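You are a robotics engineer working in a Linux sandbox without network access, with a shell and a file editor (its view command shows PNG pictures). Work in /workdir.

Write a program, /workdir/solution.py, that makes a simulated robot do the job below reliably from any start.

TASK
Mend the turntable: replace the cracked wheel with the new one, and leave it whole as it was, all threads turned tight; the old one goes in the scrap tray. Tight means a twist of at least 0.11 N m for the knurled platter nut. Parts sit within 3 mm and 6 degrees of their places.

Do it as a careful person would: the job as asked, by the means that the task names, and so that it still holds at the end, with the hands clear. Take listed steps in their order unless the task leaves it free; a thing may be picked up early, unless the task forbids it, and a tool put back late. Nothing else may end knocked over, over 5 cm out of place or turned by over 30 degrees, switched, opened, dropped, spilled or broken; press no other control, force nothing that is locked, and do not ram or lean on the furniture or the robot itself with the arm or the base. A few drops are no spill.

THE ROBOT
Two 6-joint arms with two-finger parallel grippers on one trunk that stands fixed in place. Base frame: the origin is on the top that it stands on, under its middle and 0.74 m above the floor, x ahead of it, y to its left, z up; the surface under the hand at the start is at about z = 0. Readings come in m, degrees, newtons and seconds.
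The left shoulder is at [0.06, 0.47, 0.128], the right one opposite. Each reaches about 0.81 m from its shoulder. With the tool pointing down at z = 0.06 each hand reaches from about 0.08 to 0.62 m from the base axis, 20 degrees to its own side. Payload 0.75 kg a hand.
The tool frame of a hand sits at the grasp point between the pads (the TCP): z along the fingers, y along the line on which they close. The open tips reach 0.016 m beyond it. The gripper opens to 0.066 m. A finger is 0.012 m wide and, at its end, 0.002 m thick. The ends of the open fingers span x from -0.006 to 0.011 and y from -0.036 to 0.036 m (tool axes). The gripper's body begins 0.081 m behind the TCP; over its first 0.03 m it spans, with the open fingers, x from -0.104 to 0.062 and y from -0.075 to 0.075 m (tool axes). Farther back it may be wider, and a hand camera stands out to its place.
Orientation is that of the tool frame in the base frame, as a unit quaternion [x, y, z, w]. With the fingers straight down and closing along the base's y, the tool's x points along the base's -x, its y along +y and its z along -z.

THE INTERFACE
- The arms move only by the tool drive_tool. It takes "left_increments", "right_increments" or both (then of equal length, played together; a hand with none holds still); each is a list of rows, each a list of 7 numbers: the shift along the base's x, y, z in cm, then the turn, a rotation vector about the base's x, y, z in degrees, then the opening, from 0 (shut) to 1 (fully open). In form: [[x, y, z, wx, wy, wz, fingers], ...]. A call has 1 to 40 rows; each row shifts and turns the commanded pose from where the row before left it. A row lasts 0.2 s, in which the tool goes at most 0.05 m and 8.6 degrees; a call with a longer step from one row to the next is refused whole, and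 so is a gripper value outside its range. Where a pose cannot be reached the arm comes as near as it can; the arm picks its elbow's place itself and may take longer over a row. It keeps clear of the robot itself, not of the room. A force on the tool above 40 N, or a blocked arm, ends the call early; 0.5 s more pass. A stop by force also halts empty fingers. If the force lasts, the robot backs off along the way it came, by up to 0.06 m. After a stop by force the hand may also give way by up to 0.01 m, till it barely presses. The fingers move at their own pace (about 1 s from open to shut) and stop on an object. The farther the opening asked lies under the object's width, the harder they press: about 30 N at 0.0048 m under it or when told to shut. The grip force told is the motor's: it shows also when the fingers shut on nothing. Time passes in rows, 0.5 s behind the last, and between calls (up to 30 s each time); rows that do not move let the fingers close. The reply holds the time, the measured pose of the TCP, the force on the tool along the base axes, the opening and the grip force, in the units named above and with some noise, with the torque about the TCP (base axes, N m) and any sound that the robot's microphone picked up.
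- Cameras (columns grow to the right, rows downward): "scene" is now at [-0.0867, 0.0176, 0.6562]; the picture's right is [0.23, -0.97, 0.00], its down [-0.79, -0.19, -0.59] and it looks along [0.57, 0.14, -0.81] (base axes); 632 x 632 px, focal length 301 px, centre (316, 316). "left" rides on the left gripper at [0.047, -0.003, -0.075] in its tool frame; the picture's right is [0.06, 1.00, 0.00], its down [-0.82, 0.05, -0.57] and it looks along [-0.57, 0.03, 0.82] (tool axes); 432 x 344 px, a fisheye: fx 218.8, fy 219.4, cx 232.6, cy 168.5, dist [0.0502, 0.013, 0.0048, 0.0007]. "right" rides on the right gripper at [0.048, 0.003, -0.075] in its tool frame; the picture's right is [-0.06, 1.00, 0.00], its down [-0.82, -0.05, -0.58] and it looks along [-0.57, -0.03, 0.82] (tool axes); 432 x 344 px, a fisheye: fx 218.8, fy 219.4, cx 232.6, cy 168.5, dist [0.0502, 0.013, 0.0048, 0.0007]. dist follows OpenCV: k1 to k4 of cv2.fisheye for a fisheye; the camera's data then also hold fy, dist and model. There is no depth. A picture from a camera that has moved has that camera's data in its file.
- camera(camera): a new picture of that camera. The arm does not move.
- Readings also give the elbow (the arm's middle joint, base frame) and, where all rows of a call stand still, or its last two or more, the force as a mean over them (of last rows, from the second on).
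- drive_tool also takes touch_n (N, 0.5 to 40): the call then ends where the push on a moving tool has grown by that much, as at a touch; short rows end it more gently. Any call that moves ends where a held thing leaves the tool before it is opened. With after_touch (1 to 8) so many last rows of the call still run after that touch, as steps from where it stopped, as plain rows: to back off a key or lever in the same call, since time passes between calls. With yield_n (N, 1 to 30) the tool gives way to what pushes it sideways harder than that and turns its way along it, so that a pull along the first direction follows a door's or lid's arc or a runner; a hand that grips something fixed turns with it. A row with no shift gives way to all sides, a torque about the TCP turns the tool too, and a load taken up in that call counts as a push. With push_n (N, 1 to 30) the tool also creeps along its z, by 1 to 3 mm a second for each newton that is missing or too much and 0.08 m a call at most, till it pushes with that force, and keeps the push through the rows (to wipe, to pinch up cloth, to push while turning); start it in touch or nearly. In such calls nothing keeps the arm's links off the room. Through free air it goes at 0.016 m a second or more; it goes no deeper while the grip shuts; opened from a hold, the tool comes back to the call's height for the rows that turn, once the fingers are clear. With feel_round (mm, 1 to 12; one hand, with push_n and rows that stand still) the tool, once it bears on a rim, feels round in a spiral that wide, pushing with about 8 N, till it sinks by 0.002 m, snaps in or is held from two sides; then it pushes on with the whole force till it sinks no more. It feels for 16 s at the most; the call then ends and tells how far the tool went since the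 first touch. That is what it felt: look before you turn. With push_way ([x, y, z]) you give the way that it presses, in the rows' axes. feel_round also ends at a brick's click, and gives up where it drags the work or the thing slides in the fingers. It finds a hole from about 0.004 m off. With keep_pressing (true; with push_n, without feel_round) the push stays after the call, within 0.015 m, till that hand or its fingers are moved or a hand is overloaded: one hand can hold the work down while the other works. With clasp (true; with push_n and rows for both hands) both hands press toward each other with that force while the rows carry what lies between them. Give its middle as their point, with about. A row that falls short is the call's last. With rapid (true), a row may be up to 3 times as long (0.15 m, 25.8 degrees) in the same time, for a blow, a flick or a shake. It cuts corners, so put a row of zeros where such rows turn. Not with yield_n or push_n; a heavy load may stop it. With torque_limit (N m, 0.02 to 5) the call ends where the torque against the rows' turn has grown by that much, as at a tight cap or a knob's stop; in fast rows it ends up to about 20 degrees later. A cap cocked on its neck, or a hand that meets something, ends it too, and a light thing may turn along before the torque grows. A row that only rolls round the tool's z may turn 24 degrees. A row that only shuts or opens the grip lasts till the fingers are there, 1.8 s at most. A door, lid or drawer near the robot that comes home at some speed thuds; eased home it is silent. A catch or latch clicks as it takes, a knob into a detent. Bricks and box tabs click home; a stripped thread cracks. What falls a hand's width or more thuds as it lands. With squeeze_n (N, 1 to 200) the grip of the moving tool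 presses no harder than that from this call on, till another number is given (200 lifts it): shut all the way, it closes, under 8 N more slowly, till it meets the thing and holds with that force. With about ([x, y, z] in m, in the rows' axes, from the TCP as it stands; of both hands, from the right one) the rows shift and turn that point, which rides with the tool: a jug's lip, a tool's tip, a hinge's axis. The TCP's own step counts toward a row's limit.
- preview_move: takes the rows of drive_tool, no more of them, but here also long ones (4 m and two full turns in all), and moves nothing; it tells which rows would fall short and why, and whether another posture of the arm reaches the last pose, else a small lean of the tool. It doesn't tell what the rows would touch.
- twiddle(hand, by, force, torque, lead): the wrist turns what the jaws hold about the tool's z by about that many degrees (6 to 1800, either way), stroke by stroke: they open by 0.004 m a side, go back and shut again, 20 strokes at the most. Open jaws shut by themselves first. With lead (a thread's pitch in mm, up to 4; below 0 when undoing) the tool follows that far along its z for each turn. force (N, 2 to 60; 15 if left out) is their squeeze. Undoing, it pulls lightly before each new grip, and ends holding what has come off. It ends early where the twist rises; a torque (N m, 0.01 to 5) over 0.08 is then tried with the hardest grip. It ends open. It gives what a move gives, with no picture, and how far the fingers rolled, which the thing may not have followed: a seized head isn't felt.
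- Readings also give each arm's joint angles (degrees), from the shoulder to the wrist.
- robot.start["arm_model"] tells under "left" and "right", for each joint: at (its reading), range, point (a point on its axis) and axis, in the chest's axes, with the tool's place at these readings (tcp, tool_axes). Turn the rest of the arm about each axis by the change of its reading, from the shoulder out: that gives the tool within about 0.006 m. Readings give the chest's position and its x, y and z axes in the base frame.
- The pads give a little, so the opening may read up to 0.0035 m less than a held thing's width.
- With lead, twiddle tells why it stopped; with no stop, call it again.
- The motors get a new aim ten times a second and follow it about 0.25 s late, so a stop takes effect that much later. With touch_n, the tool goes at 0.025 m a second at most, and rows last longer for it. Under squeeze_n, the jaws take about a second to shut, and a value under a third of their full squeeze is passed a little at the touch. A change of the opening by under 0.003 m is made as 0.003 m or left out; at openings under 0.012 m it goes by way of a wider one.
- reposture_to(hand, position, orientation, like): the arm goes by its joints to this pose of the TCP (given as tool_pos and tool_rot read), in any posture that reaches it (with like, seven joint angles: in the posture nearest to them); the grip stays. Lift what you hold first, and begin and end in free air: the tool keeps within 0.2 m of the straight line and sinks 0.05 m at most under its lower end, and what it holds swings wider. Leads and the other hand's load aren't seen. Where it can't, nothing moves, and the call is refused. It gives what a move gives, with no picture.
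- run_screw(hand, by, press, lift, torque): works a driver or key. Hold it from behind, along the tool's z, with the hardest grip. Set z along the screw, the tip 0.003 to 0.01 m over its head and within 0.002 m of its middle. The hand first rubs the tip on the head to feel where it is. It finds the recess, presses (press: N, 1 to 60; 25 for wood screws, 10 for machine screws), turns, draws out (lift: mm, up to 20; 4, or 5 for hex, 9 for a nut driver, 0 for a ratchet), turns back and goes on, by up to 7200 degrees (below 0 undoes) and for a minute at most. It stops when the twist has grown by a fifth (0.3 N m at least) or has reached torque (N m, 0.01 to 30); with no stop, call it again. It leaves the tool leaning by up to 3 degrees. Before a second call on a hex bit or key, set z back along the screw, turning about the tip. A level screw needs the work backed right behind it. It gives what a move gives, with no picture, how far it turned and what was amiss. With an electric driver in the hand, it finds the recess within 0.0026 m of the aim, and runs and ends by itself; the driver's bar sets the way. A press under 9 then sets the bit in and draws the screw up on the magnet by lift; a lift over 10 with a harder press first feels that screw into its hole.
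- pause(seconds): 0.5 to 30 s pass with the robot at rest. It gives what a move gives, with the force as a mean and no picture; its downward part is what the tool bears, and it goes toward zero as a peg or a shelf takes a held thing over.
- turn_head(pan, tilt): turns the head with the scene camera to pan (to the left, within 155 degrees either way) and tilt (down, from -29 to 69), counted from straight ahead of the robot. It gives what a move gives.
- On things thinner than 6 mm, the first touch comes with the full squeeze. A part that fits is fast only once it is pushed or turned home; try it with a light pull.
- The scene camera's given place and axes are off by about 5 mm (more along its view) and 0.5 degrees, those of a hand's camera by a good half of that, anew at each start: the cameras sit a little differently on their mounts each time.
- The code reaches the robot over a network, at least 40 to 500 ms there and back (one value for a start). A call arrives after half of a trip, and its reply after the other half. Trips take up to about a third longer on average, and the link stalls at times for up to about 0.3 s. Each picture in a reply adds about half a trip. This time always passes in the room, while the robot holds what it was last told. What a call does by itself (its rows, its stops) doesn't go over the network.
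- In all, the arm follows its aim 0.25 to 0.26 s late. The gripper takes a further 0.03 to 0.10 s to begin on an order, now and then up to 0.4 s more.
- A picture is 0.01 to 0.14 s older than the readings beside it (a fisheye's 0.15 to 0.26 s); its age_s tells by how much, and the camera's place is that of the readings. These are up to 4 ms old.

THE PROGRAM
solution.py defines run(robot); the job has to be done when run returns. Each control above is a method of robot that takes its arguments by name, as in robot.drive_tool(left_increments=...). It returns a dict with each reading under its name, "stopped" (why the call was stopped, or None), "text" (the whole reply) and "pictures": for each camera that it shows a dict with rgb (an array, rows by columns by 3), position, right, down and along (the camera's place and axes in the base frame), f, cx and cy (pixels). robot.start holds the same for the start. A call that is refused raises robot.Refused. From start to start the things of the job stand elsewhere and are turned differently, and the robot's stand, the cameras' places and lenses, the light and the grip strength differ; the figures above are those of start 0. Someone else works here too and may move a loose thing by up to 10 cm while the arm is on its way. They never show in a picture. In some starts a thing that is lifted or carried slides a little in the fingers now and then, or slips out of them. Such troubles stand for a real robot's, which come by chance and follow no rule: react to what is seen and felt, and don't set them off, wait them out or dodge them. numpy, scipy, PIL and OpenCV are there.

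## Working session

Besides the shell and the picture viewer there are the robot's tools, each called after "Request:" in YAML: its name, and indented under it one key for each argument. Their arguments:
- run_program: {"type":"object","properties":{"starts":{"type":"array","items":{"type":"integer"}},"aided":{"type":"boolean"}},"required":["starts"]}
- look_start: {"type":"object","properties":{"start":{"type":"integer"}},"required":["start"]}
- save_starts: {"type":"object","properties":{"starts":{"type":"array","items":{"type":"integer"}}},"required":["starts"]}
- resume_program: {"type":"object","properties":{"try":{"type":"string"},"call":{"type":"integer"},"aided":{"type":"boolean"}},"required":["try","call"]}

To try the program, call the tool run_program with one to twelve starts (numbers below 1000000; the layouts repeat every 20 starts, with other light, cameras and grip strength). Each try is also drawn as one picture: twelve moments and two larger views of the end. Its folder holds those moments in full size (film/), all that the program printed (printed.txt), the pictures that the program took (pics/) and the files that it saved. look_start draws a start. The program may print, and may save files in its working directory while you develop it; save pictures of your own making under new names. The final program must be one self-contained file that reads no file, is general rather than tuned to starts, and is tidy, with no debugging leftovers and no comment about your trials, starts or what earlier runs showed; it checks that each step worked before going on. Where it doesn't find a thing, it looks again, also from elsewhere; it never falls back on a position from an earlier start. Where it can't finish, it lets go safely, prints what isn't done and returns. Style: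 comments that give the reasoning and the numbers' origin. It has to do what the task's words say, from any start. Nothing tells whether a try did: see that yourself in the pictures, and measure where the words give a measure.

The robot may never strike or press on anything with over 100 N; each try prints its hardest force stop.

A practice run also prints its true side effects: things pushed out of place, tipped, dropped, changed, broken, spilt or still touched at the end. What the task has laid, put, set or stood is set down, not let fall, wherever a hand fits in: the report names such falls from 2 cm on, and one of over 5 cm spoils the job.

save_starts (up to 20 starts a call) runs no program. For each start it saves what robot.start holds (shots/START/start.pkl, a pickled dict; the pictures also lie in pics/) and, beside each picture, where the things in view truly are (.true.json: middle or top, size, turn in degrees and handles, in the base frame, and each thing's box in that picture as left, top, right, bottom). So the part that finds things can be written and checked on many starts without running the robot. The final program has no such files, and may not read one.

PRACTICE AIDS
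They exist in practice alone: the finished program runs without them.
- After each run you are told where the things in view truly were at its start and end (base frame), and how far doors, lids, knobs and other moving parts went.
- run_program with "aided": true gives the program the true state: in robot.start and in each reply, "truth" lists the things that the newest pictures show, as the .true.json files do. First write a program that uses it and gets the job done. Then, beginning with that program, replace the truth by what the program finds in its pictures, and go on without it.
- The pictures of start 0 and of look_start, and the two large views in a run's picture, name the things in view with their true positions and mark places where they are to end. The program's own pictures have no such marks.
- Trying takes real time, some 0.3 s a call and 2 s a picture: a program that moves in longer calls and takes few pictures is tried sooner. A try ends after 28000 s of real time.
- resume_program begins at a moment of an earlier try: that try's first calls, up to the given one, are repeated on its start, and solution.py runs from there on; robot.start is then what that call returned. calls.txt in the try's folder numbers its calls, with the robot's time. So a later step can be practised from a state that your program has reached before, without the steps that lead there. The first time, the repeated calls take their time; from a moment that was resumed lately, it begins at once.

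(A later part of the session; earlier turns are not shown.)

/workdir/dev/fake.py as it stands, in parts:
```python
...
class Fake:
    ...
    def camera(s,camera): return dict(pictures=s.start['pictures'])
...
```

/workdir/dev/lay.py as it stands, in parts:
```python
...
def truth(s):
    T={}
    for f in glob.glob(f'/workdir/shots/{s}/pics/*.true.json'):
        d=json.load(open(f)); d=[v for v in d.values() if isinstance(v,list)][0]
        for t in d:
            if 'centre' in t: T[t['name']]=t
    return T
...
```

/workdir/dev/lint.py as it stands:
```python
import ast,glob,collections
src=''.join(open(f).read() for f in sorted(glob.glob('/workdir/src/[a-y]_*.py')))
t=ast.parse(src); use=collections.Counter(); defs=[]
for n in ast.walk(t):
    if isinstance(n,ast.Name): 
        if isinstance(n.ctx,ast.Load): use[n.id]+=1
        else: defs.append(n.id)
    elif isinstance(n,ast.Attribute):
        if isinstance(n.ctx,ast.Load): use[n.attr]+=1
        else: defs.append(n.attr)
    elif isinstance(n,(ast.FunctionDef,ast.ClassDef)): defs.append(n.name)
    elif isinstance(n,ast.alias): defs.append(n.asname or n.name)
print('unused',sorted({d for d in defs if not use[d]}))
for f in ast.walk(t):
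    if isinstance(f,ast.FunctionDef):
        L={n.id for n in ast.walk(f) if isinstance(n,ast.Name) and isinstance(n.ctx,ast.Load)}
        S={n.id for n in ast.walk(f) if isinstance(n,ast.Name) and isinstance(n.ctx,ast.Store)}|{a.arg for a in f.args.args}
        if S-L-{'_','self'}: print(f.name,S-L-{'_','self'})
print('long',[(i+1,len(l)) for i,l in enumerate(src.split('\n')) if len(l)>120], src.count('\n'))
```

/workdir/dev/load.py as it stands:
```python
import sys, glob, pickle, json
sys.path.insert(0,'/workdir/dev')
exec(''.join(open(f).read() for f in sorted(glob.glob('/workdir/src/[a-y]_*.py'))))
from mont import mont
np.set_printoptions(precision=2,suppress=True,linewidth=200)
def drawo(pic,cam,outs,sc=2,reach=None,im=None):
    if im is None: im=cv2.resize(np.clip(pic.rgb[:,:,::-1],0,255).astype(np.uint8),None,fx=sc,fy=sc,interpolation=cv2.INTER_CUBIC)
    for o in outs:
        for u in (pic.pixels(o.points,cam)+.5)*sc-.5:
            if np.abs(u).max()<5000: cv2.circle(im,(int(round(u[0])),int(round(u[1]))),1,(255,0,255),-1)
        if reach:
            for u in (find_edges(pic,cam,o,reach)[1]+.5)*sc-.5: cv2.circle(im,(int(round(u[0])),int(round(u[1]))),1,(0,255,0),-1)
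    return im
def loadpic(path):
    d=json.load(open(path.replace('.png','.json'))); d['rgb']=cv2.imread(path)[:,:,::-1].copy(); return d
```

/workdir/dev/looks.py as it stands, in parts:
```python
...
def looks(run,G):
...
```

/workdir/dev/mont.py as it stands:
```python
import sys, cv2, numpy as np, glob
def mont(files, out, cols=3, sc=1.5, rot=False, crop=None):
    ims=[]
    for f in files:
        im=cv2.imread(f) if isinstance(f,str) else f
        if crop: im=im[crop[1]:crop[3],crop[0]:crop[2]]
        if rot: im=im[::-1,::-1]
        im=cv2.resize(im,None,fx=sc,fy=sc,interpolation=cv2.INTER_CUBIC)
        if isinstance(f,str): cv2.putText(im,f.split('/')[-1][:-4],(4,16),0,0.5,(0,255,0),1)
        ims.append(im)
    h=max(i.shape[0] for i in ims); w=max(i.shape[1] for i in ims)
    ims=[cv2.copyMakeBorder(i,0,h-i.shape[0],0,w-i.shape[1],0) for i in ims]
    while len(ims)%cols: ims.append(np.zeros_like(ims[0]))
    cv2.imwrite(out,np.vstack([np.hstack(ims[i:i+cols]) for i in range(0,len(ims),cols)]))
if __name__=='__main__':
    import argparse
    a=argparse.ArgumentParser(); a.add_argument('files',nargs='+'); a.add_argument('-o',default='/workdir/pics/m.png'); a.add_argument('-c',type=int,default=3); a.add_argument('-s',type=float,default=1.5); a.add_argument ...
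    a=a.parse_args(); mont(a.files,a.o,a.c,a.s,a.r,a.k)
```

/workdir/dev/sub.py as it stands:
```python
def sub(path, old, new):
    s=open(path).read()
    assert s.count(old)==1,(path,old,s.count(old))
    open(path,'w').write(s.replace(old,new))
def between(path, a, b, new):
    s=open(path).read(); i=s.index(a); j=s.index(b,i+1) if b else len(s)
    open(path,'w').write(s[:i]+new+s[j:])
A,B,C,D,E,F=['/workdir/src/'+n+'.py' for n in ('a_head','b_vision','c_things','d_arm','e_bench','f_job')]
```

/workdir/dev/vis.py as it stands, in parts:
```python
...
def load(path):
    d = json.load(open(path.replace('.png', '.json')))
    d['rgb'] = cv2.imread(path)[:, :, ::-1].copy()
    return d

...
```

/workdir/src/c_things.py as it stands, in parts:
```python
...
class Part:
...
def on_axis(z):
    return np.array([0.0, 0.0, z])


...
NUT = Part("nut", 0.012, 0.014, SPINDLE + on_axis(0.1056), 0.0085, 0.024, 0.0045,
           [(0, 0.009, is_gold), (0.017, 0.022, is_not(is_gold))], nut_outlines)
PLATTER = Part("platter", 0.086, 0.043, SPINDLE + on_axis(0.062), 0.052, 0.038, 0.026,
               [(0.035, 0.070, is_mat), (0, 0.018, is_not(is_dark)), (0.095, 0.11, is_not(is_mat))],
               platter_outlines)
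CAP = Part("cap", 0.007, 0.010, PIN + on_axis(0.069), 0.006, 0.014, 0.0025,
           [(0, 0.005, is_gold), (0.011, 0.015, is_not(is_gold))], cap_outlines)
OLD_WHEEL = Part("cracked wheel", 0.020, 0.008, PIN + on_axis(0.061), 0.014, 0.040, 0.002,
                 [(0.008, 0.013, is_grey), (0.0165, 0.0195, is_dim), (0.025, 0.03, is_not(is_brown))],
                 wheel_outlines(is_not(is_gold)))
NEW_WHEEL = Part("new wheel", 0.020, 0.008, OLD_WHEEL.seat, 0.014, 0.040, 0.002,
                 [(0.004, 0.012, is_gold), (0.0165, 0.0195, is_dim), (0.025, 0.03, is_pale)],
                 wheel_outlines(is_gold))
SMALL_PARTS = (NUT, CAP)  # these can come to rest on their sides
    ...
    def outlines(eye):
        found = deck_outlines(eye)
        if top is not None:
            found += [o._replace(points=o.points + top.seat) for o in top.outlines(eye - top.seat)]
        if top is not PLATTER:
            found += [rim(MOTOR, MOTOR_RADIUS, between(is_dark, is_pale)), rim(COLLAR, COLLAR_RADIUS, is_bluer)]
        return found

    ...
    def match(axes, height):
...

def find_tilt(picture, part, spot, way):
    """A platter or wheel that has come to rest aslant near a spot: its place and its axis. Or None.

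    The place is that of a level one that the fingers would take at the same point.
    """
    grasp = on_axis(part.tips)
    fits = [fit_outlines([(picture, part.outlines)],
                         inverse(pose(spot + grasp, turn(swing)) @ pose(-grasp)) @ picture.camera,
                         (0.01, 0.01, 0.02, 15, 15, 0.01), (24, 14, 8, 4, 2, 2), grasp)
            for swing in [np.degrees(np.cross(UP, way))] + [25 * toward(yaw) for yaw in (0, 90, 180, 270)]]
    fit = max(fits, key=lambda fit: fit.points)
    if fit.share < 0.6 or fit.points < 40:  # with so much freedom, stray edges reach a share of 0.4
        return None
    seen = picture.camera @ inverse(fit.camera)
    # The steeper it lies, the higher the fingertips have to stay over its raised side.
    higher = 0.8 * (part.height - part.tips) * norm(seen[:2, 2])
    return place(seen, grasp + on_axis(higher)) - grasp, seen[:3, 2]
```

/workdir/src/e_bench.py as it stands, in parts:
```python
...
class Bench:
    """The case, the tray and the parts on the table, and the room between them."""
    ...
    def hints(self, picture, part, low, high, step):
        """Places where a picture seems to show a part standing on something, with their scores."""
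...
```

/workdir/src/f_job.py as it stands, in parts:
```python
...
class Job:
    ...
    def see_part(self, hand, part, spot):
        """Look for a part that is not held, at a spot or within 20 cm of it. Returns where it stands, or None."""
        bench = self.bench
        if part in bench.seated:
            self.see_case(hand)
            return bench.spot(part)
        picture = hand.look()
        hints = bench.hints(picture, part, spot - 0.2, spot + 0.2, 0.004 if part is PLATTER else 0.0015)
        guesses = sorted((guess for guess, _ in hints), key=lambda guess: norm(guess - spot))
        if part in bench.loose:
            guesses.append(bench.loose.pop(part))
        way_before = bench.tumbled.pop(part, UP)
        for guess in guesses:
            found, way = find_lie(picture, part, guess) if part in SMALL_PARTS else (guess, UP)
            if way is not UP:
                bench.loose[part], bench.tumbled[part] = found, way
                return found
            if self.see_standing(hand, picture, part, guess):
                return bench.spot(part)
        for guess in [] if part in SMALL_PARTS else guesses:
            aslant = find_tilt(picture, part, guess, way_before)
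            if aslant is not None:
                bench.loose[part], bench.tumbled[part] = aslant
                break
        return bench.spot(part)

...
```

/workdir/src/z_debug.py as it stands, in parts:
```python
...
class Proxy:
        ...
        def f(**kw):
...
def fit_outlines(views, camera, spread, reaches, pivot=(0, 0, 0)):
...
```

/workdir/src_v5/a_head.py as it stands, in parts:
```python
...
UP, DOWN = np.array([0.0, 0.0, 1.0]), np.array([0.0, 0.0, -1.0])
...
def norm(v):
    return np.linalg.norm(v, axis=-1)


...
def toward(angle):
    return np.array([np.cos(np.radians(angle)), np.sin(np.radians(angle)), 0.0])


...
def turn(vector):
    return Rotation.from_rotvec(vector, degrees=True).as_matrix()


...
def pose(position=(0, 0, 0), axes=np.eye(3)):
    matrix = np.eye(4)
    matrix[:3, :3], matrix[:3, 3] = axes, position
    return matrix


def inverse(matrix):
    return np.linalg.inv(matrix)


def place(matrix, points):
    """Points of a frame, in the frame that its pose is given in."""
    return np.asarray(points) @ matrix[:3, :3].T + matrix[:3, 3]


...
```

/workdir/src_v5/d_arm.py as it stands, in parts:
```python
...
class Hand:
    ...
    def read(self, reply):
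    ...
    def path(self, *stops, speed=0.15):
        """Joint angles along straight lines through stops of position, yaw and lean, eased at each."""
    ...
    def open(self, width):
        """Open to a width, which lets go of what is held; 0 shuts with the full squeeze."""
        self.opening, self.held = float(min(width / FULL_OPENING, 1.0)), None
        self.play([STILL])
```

Request:
run_program:
  starts: [3913,2001,2409,3302,3505,3708,4015,2612,2714,2916,3118,3200]
  aided: true

```text
start 3913: the program ran to its end; ended at 259 s after 180 calls; force stops 0; side effects: none; picture: runs/026_start3913/film.png
truly, at the start (base frame, m): turntable case middle [0.281, 0.156, 0.057], turned -156.0 degrees; new wheel middle [0.306, -0.066, 0.004], turned 123.0 degrees; platter middle [0.305, 0.166, 0.084], turned -156.0 degrees; knurled platter nut middle [0.305, 0.166, 0.113], turned -156.0 degrees; scrap tray top [0.339, -0.203, 0.004], turned -120.0 degrees; scrap tray middle [0.339, -0.203, 0.011], turned -120.0 degrees; service leaflet middle [0.596, 0.045, 0.133], turned -99.0 degrees
truly, at the end (base frame, m): turntable case middle [0.281, 0.156, 0.057], turned -156.0 degrees; new wheel middle [0.306, -0.066, 0.004], turned 123.0 degrees; platter middle [0.294, 0.242, 0.09], turned -146.0 degrees; knurled platter nut middle [0.302, 0.346, 0.007], turned 136.0 degrees; scrap tray top [0.339, -0.203, 0.004], turned -120.0 degrees; scrap tray middle [0.339, -0.203, 0.011], turned -120.0 degrees
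PLAN 0.036
Trouble in remove_platter: the platter has slipped out of the fingers
Trouble in remove_platter: the platter is not where it was
Trouble in remove_platter: the platter is not where it was
Trouble in remove_platter: the platter is not where it was
Trouble in remove_platter: the platter is not where it was
FAILED Trouble('gave up')

start 2001: the program ran to its end; ended at 292 s after 169 calls; force stops 0; side effects: none; picture: runs/026_start2001/film.png
truly, at the start (base frame, m): turntable case middle [0.215, 0.178, 0.057], turned -61.0 degrees; new wheel middle [0.151, -0.075, 0.004], turned 104.0 degrees; platter middle [0.203, 0.201, 0.084], turned -61.0 degrees; knurled platter nut middle [0.203, 0.201, 0.113], turned -61.0 degrees; scrap tray top [0.275, -0.165, 0.004], turned 114.0 degrees; scrap tray middle [0.275, -0.165, 0.011], turned 114.0 degrees; service leaflet middle [0.503, 0.102, 0.133], turned -92.0 degrees
truly, at the end (base frame, m): turntable case middle [0.215, 0.178, 0.057], turned -61.0 degrees; new wheel middle [0.151, -0.075, 0.004], turned 104.0 degrees; platter middle [0.357, 0.502, 0.022], turned 112.0 degrees; wheel cap middle [0.144, 0.21, 0.074], turned -61.0 degrees; knurled platter nut middle [0.309, 0.382, 0.007], turned -103.0 degrees; cracked wheel middle [0.144, 0.21, 0.065], turned -61.0 degrees; scrap tray top [0.275, -0.165, 0.004], turned 114.0 degrees; scrap tray middle [0.275, -0.165, 0.011], turned 114.0 degrees; service leaflet middle [0.503, 0.102, 0.133], turned -92.0 degrees
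PLAN 0.162
Trouble in remove_platter: the platter has slipped out of the fingers
END 169

start 2409: the program ran to its end; ended at 278 s after 183 calls; force stops 0; side effects: none; picture: runs/026_start2409/film.png
truly, at the start (base frame, m): turntable case middle [0.343, 0.222, 0.057], turned -79.0 degrees; new wheel middle [0.321, 0.017, 0.004], turned -163.0 degrees; platter middle [0.338, 0.248, 0.084], turned -79.0 degrees; knurled platter nut middle [0.338, 0.248, 0.113], turned -79.0 degrees; scrap tray top [0.439, -0.084, 0.004], turned -99.0 degrees; scrap tray middle [0.439, -0.084, 0.011], turned -99.0 degrees
truly, at the end (base frame, m): turntable case middle [0.343, 0.222, 0.057], turned -79.0 degrees; new wheel middle [0.321, 0.017, 0.004], turned -163.0 degrees; platter middle [0.374, 0.532, 0.022], turned 24.0 degrees; knurled platter nut middle [0.311, 0.416, 0.007], turned 169.0 degrees; cracked wheel middle [0.284, 0.274, 0.065], turned -79.0 degrees; scrap tray top [0.439, -0.084, 0.004], turned -99.0 degrees; service leaflet middle [0.602, 0.214, 0.133], turned -92.0 degrees
PLAN 0.093
Trouble in remove_platter: the platter has slipped out of the fingers
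END 183

start 3302: the program ran to its end; ended at 258 s after 177 calls; force stops 0; side effects: none; picture: runs/026_start3302/film.png
truly, at the start (base frame, m): turntable case middle [0.258, 0.226, 0.057], turned -87.0 degrees; new wheel middle [0.194, -0.049, 0.004], turned 106.0 degrees; platter middle [0.257, 0.252, 0.084], turned -87.0 degrees; knurled platter nut middle [0.257, 0.252, 0.113], turned -87.0 degrees; scrap tray top [0.359, -0.007, 0.004], turned 55.0 degrees; service leaflet middle [0.579, 0.154, 0.133], turned -83.0 degrees
truly, at the end (base frame, m): turntable case middle [0.258, 0.226, 0.057], turned -87.0 degrees; new wheel middle [0.194, -0.049, 0.004], turned 106.0 degrees; platter middle [0.388, 0.517, 0.022], turned -116.0 degrees; wheel cap middle [0.208, 0.286, 0.074], turned -87.0 degrees; knurled platter nut middle [0.289, 0.431, 0.007], turned -76.0 degrees; cracked wheel middle [0.208, 0.286, 0.065], turned -87.0 degrees; scrap tray top [0.359, -0.007, 0.004], turned 55.0 degrees; service leaflet middle [0.579, 0.154, 0.133], turned -83.0 degrees
PLAN 0.124
Trouble in remove_platter: the platter has slipped out of the fingers
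END 177

start 3505: the program ran to its end; ended at 258 s after 171 calls; force stops 0; side effects: none; picture: runs/026_start3505/film.png
truly, at the start (base frame, m): turntable case middle [0.26, 0.121, 0.057], turned -85.0 degrees; new wheel middle [0.261, -0.193, 0.004], turned -26.0 degrees; platter middle [0.257, 0.147, 0.084], turned -85.0 degrees; knurled platter nut middle [0.257, 0.147, 0.113], turned -85.0 degrees; scrap tray top [0.431, -0.101, 0.004], turned -91.0 degrees; scrap tray middle [0.431, -0.101, 0.011], turned -91.0 degrees; service leaflet middle [0.651, 0.155, 0.133], turned -82.0 degrees
truly, at the end (base frame, m): turntable case middle [0.26, 0.121, 0.057], turned -85.0 degrees; new wheel middle [0.261, -0.193, 0.004], turned -26.0 degrees; platter middle [0.342, 0.47, 0.022], turned 44.0 degrees; knurled platter nut middle [0.279, 0.322, 0.007], turned -178.0 degrees; cracked wheel middle [0.207, 0.18, 0.065], turned -85.0 degrees; scrap tray top [0.431, -0.101, 0.004], turned -91.0 degrees; scrap tray middle [0.431, -0.101, 0.011], turned -91.0 degrees
PLAN 0.155
Trouble in remove_platter: the platter has slipped out of the fingers
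END 171

start 3708: the program ran to its end; ended at 243 s after 165 calls; force stops 0; side effects: none; picture: runs/026_start3708/film.png
truly, at the start (base frame, m): turntable case middle [0.27, 0.054, 0.057], turned -142.0 degrees; new wheel middle [0.262, -0.293, 0.004], turned -149.0 degrees; platter middle [0.291, 0.07, 0.084], turned -142.0 degrees; knurled platter nut middle [0.291, 0.07, 0.113], turned -142.0 degrees; scrap tray top [0.378, -0.281, 0.004], turned -71.0 degrees; scrap tray middle [0.378, -0.281, 0.011], turned -71.0 degrees; service leaflet middle [0.591, 0.052, 0.133], turned -92.0 degrees
truly, at the end (base frame, m): turntable case middle [0.27, 0.054, 0.057], turned -142.0 degrees; new wheel middle [0.262, -0.293, 0.004], turned -149.0 degrees; platter middle [0.341, 0.469, 0.022], turned -76.0 degrees; wheel cap middle [0.291, 0.129, 0.074], turned -142.0 degrees; knurled platter nut middle [0.298, 0.278, 0.007], turned 154.0 degrees; cracked wheel middle [0.291, 0.129, 0.065], turned -142.0 degrees; scrap tray top [0.378, -0.281, 0.004], turned -71.0 degrees; scrap tray middle [0.378, -0.281, 0.011], turned -71.0 degrees
PLAN 0.061
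Trouble in remove_platter: the platter has slipped out of the fingers
END 165

start 4015: the program ran to its end; ended at 248 s after 178 calls; force stops 0; side effects: none; picture: runs/026_start4015/film.png
truly, at the start (base frame, m): turntable case middle [0.252, 0.259, 0.057], turned -126.0 degrees; new wheel middle [0.349, 0.059, 0.004], turned 92.0 degrees; platter middle [0.267, 0.28, 0.084], turned -126.0 degrees; knurled platter nut middle [0.267, 0.28, 0.113], turned -126.0 degrees; scrap tray top [0.181, -0.021, 0.004], turned -24.0 degrees; service leaflet middle [0.58, 0.194, 0.133], turned -83.0 degrees
truly, at the end (base frame, m): turntable case middle [0.252, 0.259, 0.057], turned -126.0 degrees; new wheel middle [0.349, 0.059, 0.004], turned 92.0 degrees; platter middle [0.327, 0.59, 0.022], turned -142.0 degrees; wheel cap middle [0.251, 0.337, 0.074], turned -126.0 degrees; knurled platter nut middle [0.362, 0.464, 0.007], turned 158.0 degrees; cracked wheel middle [0.251, 0.337, 0.065], turned -127.0 degrees; scrap tray top [0.181, -0.021, 0.004], turned -24.0 degrees; service leaflet middle [0.58, 0.194, 0.133], turned -83.0 degrees
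PLAN 0.086
Trouble in remove_platter: the platter has slipped out of the fingers
END 178

start 2612: the program ran to its end; ended at 353 s after 202 calls; force stops 0; side effects: none; picture: runs/026_start2612/film.png
truly, at the start (base frame, m): turntable case middle [0.274, 0.234, 0.057], turned -123.0 degrees; new wheel middle [0.145, -0.079, 0.004], turned 171.0 degrees; platter middle [0.288, 0.256, 0.084], turned -123.0 degrees; knurled platter nut middle [0.288, 0.256, 0.113], turned -123.0 degrees; scrap tray top [0.27, -0.024, 0.004], turned -11.0 degrees; service leaflet middle [0.587, 0.222, 0.133], turned -94.0 degrees
truly, at the end (base frame, m): turntable case middle [0.274, 0.234, 0.057], turned -123.0 degrees; new wheel middle [0.145, -0.079, 0.004], turned 171.0 degrees; platter middle [0.306, 0.384, 0.06], turned -97.0 degrees; knurled platter nut middle [0.318, 0.467, 0.007], turned 159.0 degrees; cracked wheel middle [0.269, 0.312, 0.065], turned -125.0 degrees; scrap tray top [0.27, -0.024, 0.004], turned -11.0 degrees; service leaflet middle [0.587, 0.222, 0.133], turned -94.0 degrees
PLAN 0.121
Trouble in remove_platter: the platter has slipped out of the fingers
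Trouble in remove_platter: the platter is not where it was
Trouble in remove_platter: the platter is not where it was
Trouble in remove_platter: the platter is not where it was
Trouble in remove_platter: the platter is not where it was
FAILED Trouble('gave up')

start 2714: the program ran to its end; ended at 290 s after 178 calls; force stops 0; side effects: none; picture: runs/026_start2714/film.png
truly, at the start (base frame, m): turntable case middle [0.219, 0.142, 0.057], turned -103.0 degrees; new wheel middle [0.287, -0.155, 0.004], turned -105.0 degrees; platter middle [0.225, 0.167, 0.084], turned -103.0 degrees; knurled platter nut middle [0.225, 0.167, 0.113], turned -103.0 degrees; scrap tray top [0.417, -0.111, 0.004], turned -70.0 degrees; scrap tray middle [0.417, -0.111, 0.011], turned -70.0 degrees; service leaflet middle [0.644, 0.123, 0.133], turned -88.0 degrees
truly, at the end (base frame, m): turntable case middle [0.219, 0.142, 0.057], turned -103.0 degrees; new wheel middle [0.287, -0.155, 0.004], turned -105.0 degrees; platter middle [0.271, 0.31, 0.057], turned -91.0 degrees; wheel cap middle [0.187, 0.214, 0.074], turned -103.0 degrees; cracked wheel middle [0.187, 0.214, 0.065], turned -103.0 degrees; scrap tray top [0.417, -0.111, 0.004], turned -70.0 degrees; scrap tray middle [0.417, -0.111, 0.011], turned -70.0 degrees
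PLAN 0.078
Trouble in remove_platter: the platter has slipped out of the fingers
Trouble in remove_platter: the platter is not where it was
Trouble in remove_platter: the platter is not where it was
Trouble in remove_platter: the platter is not where it was
Trouble in remove_platter: the platter is not where it was
FAILED Trouble('gave up')

start 2916: the program ran to its end; ended at 299 s after 199 calls; force stops 0; side effects: none; picture: runs/026_start2916/film.png
truly, at the start (base frame, m): turntable case middle [0.18, 0.015, 0.057], turned -95.0 degrees; new wheel middle [0.123, -0.186, 0.004], turned 3.0 degrees; platter middle [0.182, 0.041, 0.084], turned -95.0 degrees; knurled platter nut middle [0.182, 0.041, 0.113], turned -95.0 degrees; scrap tray top [0.301, -0.26, 0.004], turned 111.0 degrees; service leaflet middle [0.45, 0.112, 0.133], turned -103.0 degrees; scrap tray middle [0.301, -0.26, 0.011], turned 111.0 degrees
truly, at the end (base frame, m): turntable case middle [0.18, 0.015, 0.057], turned -95.0 degrees; new wheel middle [0.123, -0.186, 0.004], turned 3.0 degrees; platter middle [0.338, 0.503, 0.022], turned 20.0 degrees; wheel cap middle [0.139, 0.082, 0.074], turned -95.0 degrees; knurled platter nut middle [0.238, 0.257, 0.007], turned -170.0 degrees; cracked wheel middle [0.139, 0.082, 0.065], turned -95.0 degrees; scrap tray top [0.301, -0.26, 0.004], turned 111.0 degrees; scrap tray middle [0.301, -0.26, 0.011], turned 111.0 degrees; service leaflet middle [0.45, 0.112, 0.133], turned -103.0 degrees
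PLAN 0.161
Trouble in remove_platter: the platter has slipped out of the fingers
Trouble in remove_platter: the platter is not where it was
END 199

start 3118: the program ran to its end; ended at 320 s after 189 calls; force stops 0; side effects: none; picture: runs/026_start3118/film.png
truly, at the start (base frame, m): turntable case middle [0.248, 0.111, 0.057], turned -65.0 degrees; new wheel middle [0.445, 0.053, 0.004], turned 56.0 degrees; platter middle [0.237, 0.135, 0.084], turned -65.0 degrees; knurled platter nut middle [0.237, 0.135, 0.113], turned -65.0 degrees; scrap tray top [0.357, -0.174, 0.004], turned -112.0 degrees; scrap tray middle [0.357, -0.174, 0.011], turned -112.0 degrees; service leaflet middle [0.64, 0.113, 0.133], turned -98.0 degrees
truly, at the end (base frame, m): turntable case middle [0.248, 0.111, 0.057], turned -65.0 degrees; new wheel middle [0.445, 0.053, 0.004], turned 56.0 degrees; platter middle [0.26, 0.207, 0.087], turned -52.0 degrees; knurled platter nut middle [0.254, 0.332, 0.007], turned -157.0 degrees; cracked wheel middle [0.179, 0.148, 0.065], turned -65.0 degrees; scrap tray top [0.357, -0.174, 0.004], turned -112.0 degrees; scrap tray middle [0.357, -0.174, 0.011], turned -112.0 degrees
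PLAN 0.066
Trouble in remove_platter: the platter has slipped out of the fingers
Trouble in remove_platter: the platter is not where it was
Trouble in remove_platter: the platter is not where it was
Trouble in remove_platter: the platter is not where it was
Trouble in remove_platter: the platter is not where it was
FAILED Trouble('gave up')

start 3200: the program ran to its end; ended at 298 s after 180 calls; force stops 0; side effects: none; picture: runs/026_start3200/film.png
truly, at the start (base frame, m): turntable case middle [0.259, 0.189, 0.057], turned -43.0 degrees; new wheel middle [0.234, -0.153, 0.004], turned 145.0 degrees; platter middle [0.24, 0.206, 0.084], turned -43.0 degrees; knurled platter nut middle [0.24, 0.206, 0.113], turned -43.0 degrees; scrap tray top [0.419, -0.113, 0.004], turned -56.0 degrees; scrap tray middle [0.419, -0.113, 0.011], turned -56.0 degrees
truly, at the end (base frame, m): turntable case middle [0.259, 0.189, 0.057], turned -43.0 degrees; new wheel middle [0.234, -0.153, 0.004], turned 145.0 degrees; platter middle [0.367, 0.513, 0.029], turned 91.0 degrees; wheel cap middle [0.181, 0.197, 0.074], turned -43.0 degrees; knurled platter nut middle [0.349, 0.419, 0.007], turned -167.0 degrees; cracked wheel middle [0.181, 0.197, 0.065], turned -43.0 degrees; scrap tray top [0.419, -0.113, 0.004], turned -56.0 degrees; scrap tray middle [0.419, -0.113, 0.011], turned -56.0 degrees
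PLAN 0.085
Trouble in remove_platter: the platter has slipped out of the fingers
END 180
```

```bash
cd /workdir && for s in 3913 2612 2714 3118; do echo "#### $s"; awk '/INJECT/{s=1} s' runs/026_start$s/trace.txt | grep "TRUTH platter\|TROUBLE\|part platter\|cam " | sed -E 's/ +/ /g; s/\[ /[/g; s/ \]/]/g; s/, /,/g' | cut -c1-130 | head -16; done; for s in 2001 2409 3302 3505 3708 4015 2916 3200; do echo "## $s $(awk '/INJECT/{s=1} s' runs/026_start$s/trace.txt | grep "TRUTH platter" | sed -E 's/ +TRUTH platter//; s/, /,/g' | tr '\n' ';')"; done
```

```text
#### 3913
TROUBLE the platter has slipped out of the fingers ['remove_platter','park','set_down','travel','arrive','drive','play2']
 97 cam scene _recover/recover/overview
 TRUTH platter (0.294,0.242,0.09) -146.0 21
 98 cam scene fetch/locate/overview
 102 cam left fetch/locate/see_part
 part platter [290.91 249.71 72.31] in tool [-29.34 -18.75 117.27] dz -0.1 [-0.14 0.33 0.93]
 106 cam left take/reach_round/see_part
 part platter [292.22 249.65 72.54] in tool [0.95 0.24 85.45] dz -0.1 [-0.15 0.31 0.94]
 111 cam left take/reach_round/see_part
 part platter
TROUBLE the platter is not where it was ['remove_platter','park','fetch','take','reach_round','see']
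 119 cam scene _recover/recover/overview
 120 cam scene fetch/locate/overview
 124 cam left fetch/locate/see_part
 part platter [291. 249.92 72.62] in tool [-30.47 -19.83 117.18] dz -0.1 [-0.15 0.32 0.93]
 128 cam left take/reach_round/see_part
#### 2612
TROUBLE the platter has slipped out of the fingers ['remove_platter','park','set_down','travel','arrive','drive','play2']
 98 cam scene _recover/recover/overview
 TRUTH platter (0.306,0.384,0.06) -97.0 29
 99 cam scene fetch/locate/overview
 103 cam left fetch/locate/see_part
 part platter [312.49 389.01 44.04] in tool [-24.46 -32.96 145.22] dz 0.0 [0.13 0.45 0.88]
 107 cam left take/reach_round/see_part
 part platter [312.92 387.99 44.14] in tool [1.16 -1.1 85.33] dz 0.0 [0.14 0.46 0.88]
 111 cam left take/reach_round/see_part
 part platter [312.35 387.25 43.45] in tool [1.64 -0.99 71.5] dz 0.0 [0.13 0.45 0.88]
 113 cam left take/reach_round/see_part
 part platter
TROUBLE the platter is not where it was ['remove_platter','park','fetch','take','reach_round','see']
 121 cam scene _recover/recover/overview
 122 cam scene fetch/locate/overview
 127 cam left fetch/locate/see_part
#### 2714
TROUBLE the platter has slipped out of the fingers ['remove_platter','park','set_down','travel','arrive','drive','play2']
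 97 cam scene _recover/recover/overview
 TRUTH platter (0.271,0.31,0.057) -91.0 27
 98 cam scene fetch/locate/overview
 102 cam left fetch/locate/see_part
 part platter [272.15 313.58 40.71] in tool [-31.68 -28.65 149.04] dz 0.1 [0.09 0.44 0.9]
 106 cam left take/reach_round/see_part
 part platter
TROUBLE the platter is not where it was ['remove_platter','park','fetch','take','reach_round','see']
 114 cam scene _recover/recover/overview
 115 cam scene fetch/locate/overview
 120 cam left fetch/locate/see_part
 part platter [272.21 313.68 40.53] in tool [-33.16 -28.26 149.35] dz 0.1 [0.09 0.43 0.9]
 124 cam left take/reach_round/see_part
 part platter [272.93 314.05 40.86] in tool [1.43 0.92 84.75] dz 0.1 [0.1 0.44 0.89]
 127 cam left take/reach_round/see_part
#### 3118
TROUBLE the platter has slipped out of the fingers ['remove_platter','park','set_down','travel','arrive','drive','play2']
 97 cam scene _recover/recover/overview
 TRUTH platter (0.26,0.207,0.087) -52.0 22
 98 cam scene fetch/locate/overview
 102 cam left fetch/locate/see_part
 part platter [261.45 206.38 70.75] in tool [-38.26 -12.67 119.03] dz 0.3 [0.08 0.37 0.93]
 107 cam left take/reach_round/see_part
 part platter [261.29 206.06 70.49] in tool [1.45 -0.57 85.33] dz 0.3 [0.08 0.36 0.93]
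 110 cam left take/reach_round/see_part
 part platter [261.83 206.32 71.17] in tool [2.67 0.08 70.9] dz 0.3 [0.08 0.37 0.93]
 112 cam left take/reach_round/see_part
 part platter
TROUBLE the platter is not where it was ['remove_platter','park','fetch','take','reach_round','see']
 120 cam scene _recover/recover/overview
 121 cam scene fetch/locate/overview
 125 cam left fetch/locate/see_part
## 2001  (0.274,0.344,0.052) -27.0 22; (0.273,0.344,0.065) -26.0 23; (0.345,0.508,0.069) 104.0 23; (0.341,0.507,0.022) 113.0 0; (0.34,0.507,0.032) 113.0 0; (0.357,0.503,0.041) 112.0 0; (0.357,0.502,0.022) 112.0 0;
## 2409  (0.365,0.392,0.055) -74.0 24; (0.366,0.393,0.065) -73.0 24; (0.387,0.527,0.071) 33.0 25; (0.383,0.526,0.022) 23.0 0; (0.382,0.526,0.032) 24.0 1; (0.373,0.532,0.041) 24.0 0; (0.374,0.532,0.022) 24.0 0;
## 3302  (0.334,0.398,0.052) -53.0 22; (0.331,0.399,0.063) -52.0 23; (0.384,0.517,0.069) -109.0 22; (0.389,0.518,0.022) -116.0 0; (0.387,0.516,0.031) -115.0 1; (0.388,0.517,0.041) -116.0 1; (0.388,0.517,0.022) -116.0 0;
## 3505  (0.309,0.303,0.053) -60.0 22; (0.306,0.305,0.064) -59.0 23; (0.371,0.42,0.066) 31.0 23; (0.369,0.42,0.022) 34.0 0; (0.365,0.418,0.032) 34.0 1; (0.344,0.471,0.042) 44.0 1; (0.342,0.47,0.022) 44.0 0;
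## 3708  (0.298,0.132,0.1) -137.0 16; (0.298,0.133,0.107) -135.0 21; (0.381,0.384,0.063) -95.0 22; (0.379,0.385,0.022) -90.0 0; (0.377,0.384,0.031) -91.0 1; (0.342,0.469,0.041) -76.0 0; (0.341,0.469,0.022) -76.0 0;
## 4015  (0.293,0.406,0.06) -100.0 29; (0.293,0.404,0.073) -99.0 30; (0.322,0.587,0.08) -144.0 29; (0.327,0.59,0.022) -141.0 0; (0.327,0.591,0.033) -142.0 0; (0.327,0.591,0.041) -141.0 1; (0.327,0.59,0.022) -142.0 0;
## 2916  (0.234,0.21,0.052) -75.0 22; (0.231,0.21,0.061) -74.0 22; (0.34,0.502,0.069) 25.0 22; (0.336,0.501,0.022) 21.0 0; (0.334,0.499,0.031) 21.0 1; (0.336,0.502,0.042) 22.0 0; (0.338,0.503,0.022) 20.0 0;
## 3200  (0.282,0.334,0.057) -26.0 26; (0.279,0.335,0.067) -25.0 26; (0.461,0.394,0.074) 78.0 26; (0.455,0.395,0.022) 71.0 0; (0.452,0.394,0.028) 71.0 0; (0.368,0.511,0.042) 90.0 1; (0.367,0.513,0.029) 91.0 5;
```

```bash
cd /workdir && cat > /tmp/v.py <<'E'
exec(open('/workdir/dev/load.py').read())
from looks import looks
ims=[]
for run,n,spot,way in (('026_start3913',111,[292.22,249.65,72.54],[-.15,.31,.94]),('026_start2612',113,[312.35,387.25,43.45],[.13,.45,.88]),('026_start2714',106,[272.15,313.58,40.71],[.09,.44,.9]),('026_start3118',112,[261.83,206.32,71.17],[.08,.37,.93])):
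    L=looks(run,globals()); p=L[n]['pic']; spot=np.array(spot)/1000; way=np.array(way); part=PLATTER; grasp=on_axis(part.tips)
    fits = [fit_outlines([(p, part.outlines)], inverse(pose(spot + grasp, turn(swing)) @ pose(-grasp)) @ p.camera, (0.01, 0.01, 0.02, 15, 15, 0.01), (24, 14, 8, 4, 2, 2), grasp) for swing in [np.degrees(np.cross(UP, way))] + [25 * toward(yaw) for yaw in (0, 90, 180, 270)]]
    print(run,[(f.points,round(f.share,2)) for f in fits]); f=max(fits,key=lambda f:f.points); T=p.camera@inverse(f.camera); print(place(T,grasp)*1000,T[:3,2])
    ims.append(drawo(p,f.camera,PLATTER.outlines(f.camera[:3,3]),2,2))
cv2.imwrite('/workdir/pics/m.png',cv2.resize(np.vstack([np.hstack(ims[:2]),np.hstack(ims[2:4])]),None,fx=.75,fy=.75,interpolation=cv2.INTER_AREA))
E
python3 /tmp/v.py
```

```text
026_start3913 [(66, 0.52), (65, 0.51), (65, 0.51), (66, 0.51), (67, 0.52)]
[292.98 248.1   94.32] [-0.14  0.33  0.93]
026_start2612 [(71, 0.5), (70, 0.49), (70, 0.49), (75, 0.52), (67, 0.47)]
[312.06 383.96  64.03] [0.13 0.46 0.88]
026_start2714 [(76, 0.55), (80, 0.57), (80, 0.57), (77, 0.55), (79, 0.57)]
[272.53 311.12  61.43] [0.1  0.43 0.9 ]
026_start3118 [(76, 0.56), (76, 0.56), (75, 0.56), (72, 0.53), (75, 0.56)]
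[261.48 204.31  91.95] [0.08 0.38 0.92]
```

View /workdir/pics/m.png

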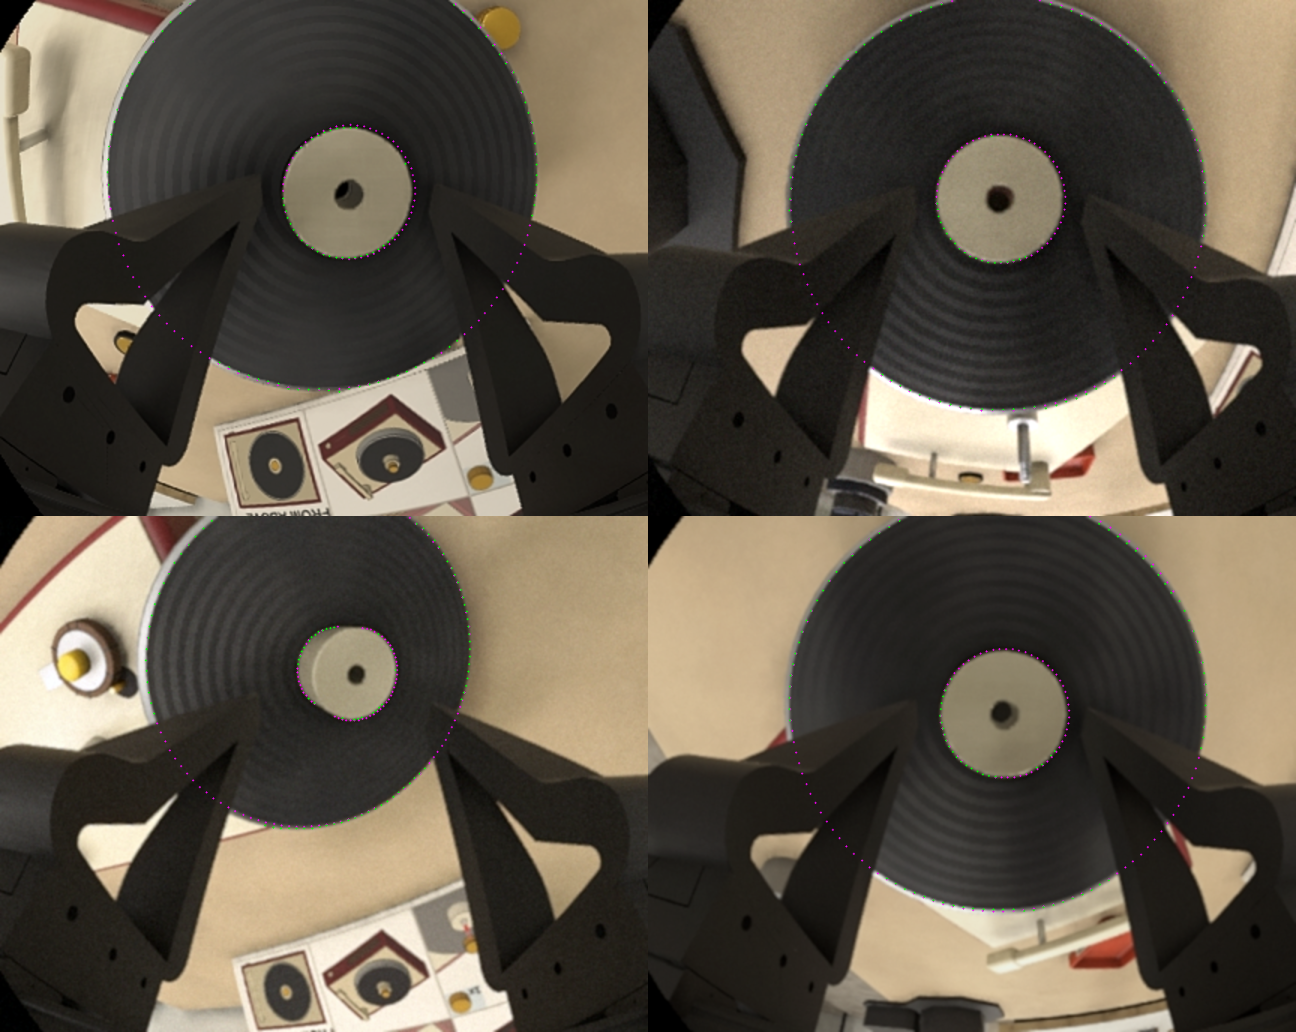

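```bash
cd /workdir && python3 - <<'E'
import sys; sys.path.insert(0,'dev')
from sub import *
between(C, "def find_tilt(", "    seen = picture.camera @ inverse(fit.camera)\n    # The steeper", '''def find_tilt(picture, part, spots, way):
    """A platter or wheel that has come to rest aslant near one of the spots: its place and its axis. Or None.

    The place is that of a level one that the fingers would take at the same point.
    """
    grasp = on_axis(part.tips)
    # Between the case's edge and the table, the platter slopes by 20 to 30 degrees.
    swings = [np.degrees(np.cross(UP, way))] + [25 * toward(yaw) for yaw in (0, 90, 180, 270)]
    fits = (fit_outlines([(picture, part.outlines)], pose(grasp) @ inverse(pose(spot + grasp, turn(swing))) @ picture.camera,
                         (0.01, 0.01, 0.02, 15, 15, 0.01), (24, 14, 8, 4, 2, 2), grasp)
            for spot in spots for swing in swings)
    # With so much freedom, stray edges reach a share of 0.4.
    fit = max((fit for fit in fits if fit.share > 0.44 and fit.points >= 45), key=lambda fit: fit.points, default=None)
    if fit is None:
        return None
''')
sub(C, '''    fits = (fit_outlines([(picture, part.outlines)], pose(grasp) @ inverse(pose(spot + grasp, turn(swing))) @ picture.camera,
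                         (0.01, 0.01, 0.02, 15, 15, 0.01), (24, 14, 8, 4, 2, 2), grasp)
            for spot in spots for swing in swings)
''','''    guesses = [pose(spot + grasp, turn(swing)) @ pose(-grasp) for spot in spots for swing in swings]
    fits = (fit_outlines([(picture, part.outlines)], inverse(guess) @ picture.camera,
                         (0.01, 0.01, 0.02, 15, 15, 0.01), (24, 14, 8, 4, 2, 2), grasp) for guess in guesses)
''')
sub(F, '''        for guess in [] if part in SMALL_PARTS else guesses:
            aslant = find_tilt(picture, part, guess, way_before)
            if aslant is not None:
                bench.loose[part], bench.tumbled[part] = aslant
                break
''','''        aslant = None if part in SMALL_PARTS else find_tilt(picture, part, guesses, way_before)
        if aslant is not None:
            bench.loose[part], bench.tumbled[part] = aslant
''')
E
python3 dev/lint.py
cat > dev/t_tilt2.py <<'E'
# all platter looks of run 026 / 025_3913: free-tilt fit from hints alone, against truth; and false alarms for wheels
exec(open('/workdir/dev/load.py').read())
from looks import looks
import re,os,multiprocessing as mp
P={p.name:p for p in (NUT,PLATTER,CAP,OLD_WHEEL,NEW_WHEEL)}
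def one(run):
    L=looks(run,globals()); st=pickle.load(open(f'/workdir/runs/{run}/state_2.pkl','rb'))
    b=Bench.__new__(Bench); b.__dict__.update(st['bench']); b.seated=[OLD_WHEEL,CAP]; b.loose={P[k]:v for k,v in b.loose.items()}; b.tumbled={}; b.bare=b.bare/1000; b.tall=b.tall/1000
    out=[]; n=None; T={}; truth={}
    for l in open(f'/workdir/runs/{run}/trace.txt'):
        m=re.match(r'\s*(\d+) cam',l)
        if m: n=int(m[1]); truth[n]=dict(T)
        m=re.match(r'\s+TRUTH (platter|new wheel|cracked wheel) \((.*)\) (\S+) (\S+)',l)
        if m: T[m[1]]=(np.array(eval(m[2])),float(m[4])); truth[n]=dict(T)
    for n in sorted(L):
        if L[n]['held'] or 'see_part' not in L[n]['who'] or n<85: continue
        p=L[n]['pic']; s=p.camera[:3,3]
        for part in (PLATTER,NEW_WHEEL,OLD_WHEEL):
            keep=b.loose.pop(part,None)
            g=[h for h,_ in b.hints(p,part,s-.2,s+.2,.004 if part is PLATTER else .0015)]
            if keep is not None: b.loose[part]=keep
            r=find_tilt(p,part,g,UP); t=truth[n].get(part.name)
            if r is None:
                if part is PLATTER and norm((t[0]-s)[:2])<.13: out.append((run[-4:],n,'MISS',t[1],len(g)))
                continue
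            err=norm((r[0]-t[0])[:2]) if t else 1; tilt=np.degrees(np.arccos(r[1][2]))
            out.append((run[-4:],n,part.name,'BAD' if err>.025 or abs(tilt-t[1])>4 else 'ok',round(err*1000),round(tilt),t and t[1]))
    return out
if __name__=='__main__':
    runs=[r for r in sorted(os.listdir('/workdir/runs')) if r[:3]=='026']
    with mp.Pool(4) as pool: res=sum(pool.map(one,runs),[])
    print(len(res),sum(r[3]=='ok' for r in res))
    for r in res:
        if r[3]!='ok': print(*r)
E
time python3 dev/t_tilt2.py
```

```text
unused ['_', '__init__', 'run']
deck_outlines {'eye'}
tray_outlines {'eye'}
long [] 1743
161 108
2001 101 cracked wheel BAD 98 72 0.0
2001 108 cracked wheel BAD 91 38 0.0
2001 110 cracked wheel BAD 96 30 0.0
2409 85 cracked wheel BAD 1000 38 None
2409 107 cracked wheel BAD 994 56 0.0
2409 116 cracked wheel BAD 238 45 0.0
2409 119 cracked wheel BAD 35 40 0.0
2409 121 cracked wheel BAD 33 32 0.0
2612 111 cracked wheel BAD 74 38 0.0
2612 113 cracked wheel BAD 50 28 0.0
2612 131 cracked wheel BAD 81 78 0.0
2612 138 cracked wheel BAD 81 39 0.0
2612 140 cracked wheel BAD 40 30 0.0
2612 156 cracked wheel BAD 52 77 0.0
2612 163 cracked wheel BAD 29 38 0.0
2612 165 cracked wheel BAD 44 28 0.0
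2612 181 cracked wheel BAD 62 78 0.0
2612 189 cracked wheel BAD 76 39 0.0
2612 191 cracked wheel BAD 64 28 0.0
2714 147 cracked wheel BAD 28 40 0.0
2916 109 cracked wheel BAD 195 51 0.0
2916 113 cracked wheel BAD 63 49 0.0
2916 119 cracked wheel BAD 129 60 0.0
2916 133 cracked wheel BAD 68 71 0.0
2916 137 cracked wheel BAD 61 49 0.0
2916 142 cracked wheel BAD 127 61 0.0
3118 102 cracked wheel BAD 144 42 0.0
3118 110 cracked wheel BAD 66 40 0.0
3118 112 cracked wheel BAD 76 34 0.0
3118 125 cracked wheel BAD 57 76 0.0
3118 132 cracked wheel BAD 69 39 0.0
3118 134 cracked wheel BAD 79 32 0.0
3118 147 cracked wheel BAD 23 75 0.0
3118 151 cracked wheel BAD 37 58 0.0
3118 154 cracked wheel BAD 69 40 0.0
3118 156 cracked wheel BAD 73 33 0.0
3118 169 cracked wheel BAD 132 42 0.0
3118 176 cracked wheel BAD 68 39 0.0
3118 178 cracked wheel BAD 68 34 0.0
3200 105 cracked wheel BAD 1035 54 0.0
3200 117 cracked wheel BAD 58 38 0.0
3200 119 cracked wheel BAD 56 33 0.0
3302 106 cracked wheel BAD 1060 57 0.0
3505 104 cracked wheel BAD 62 58 0.0
3505 111 cracked wheel BAD 60 38 0.0
3708 103 cracked wheel BAD 1000 70 None
3708 107 cracked wheel BAD 122 45 0.0
3708 110 cracked wheel BAD 155 38 0.0
3913 102 cracked wheel BAD 1000 44 None
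3913 124 cracked wheel BAD 93 43 0.0
3913 143 cracked wheel BAD 82 43 0.0
3913 147 cracked wheel BAD 100 45 0.0
3913 163 cracked wheel BAD 86 43 0.0
real	1m39.597s
user	2m24.417s
sys	0m0.635s
```

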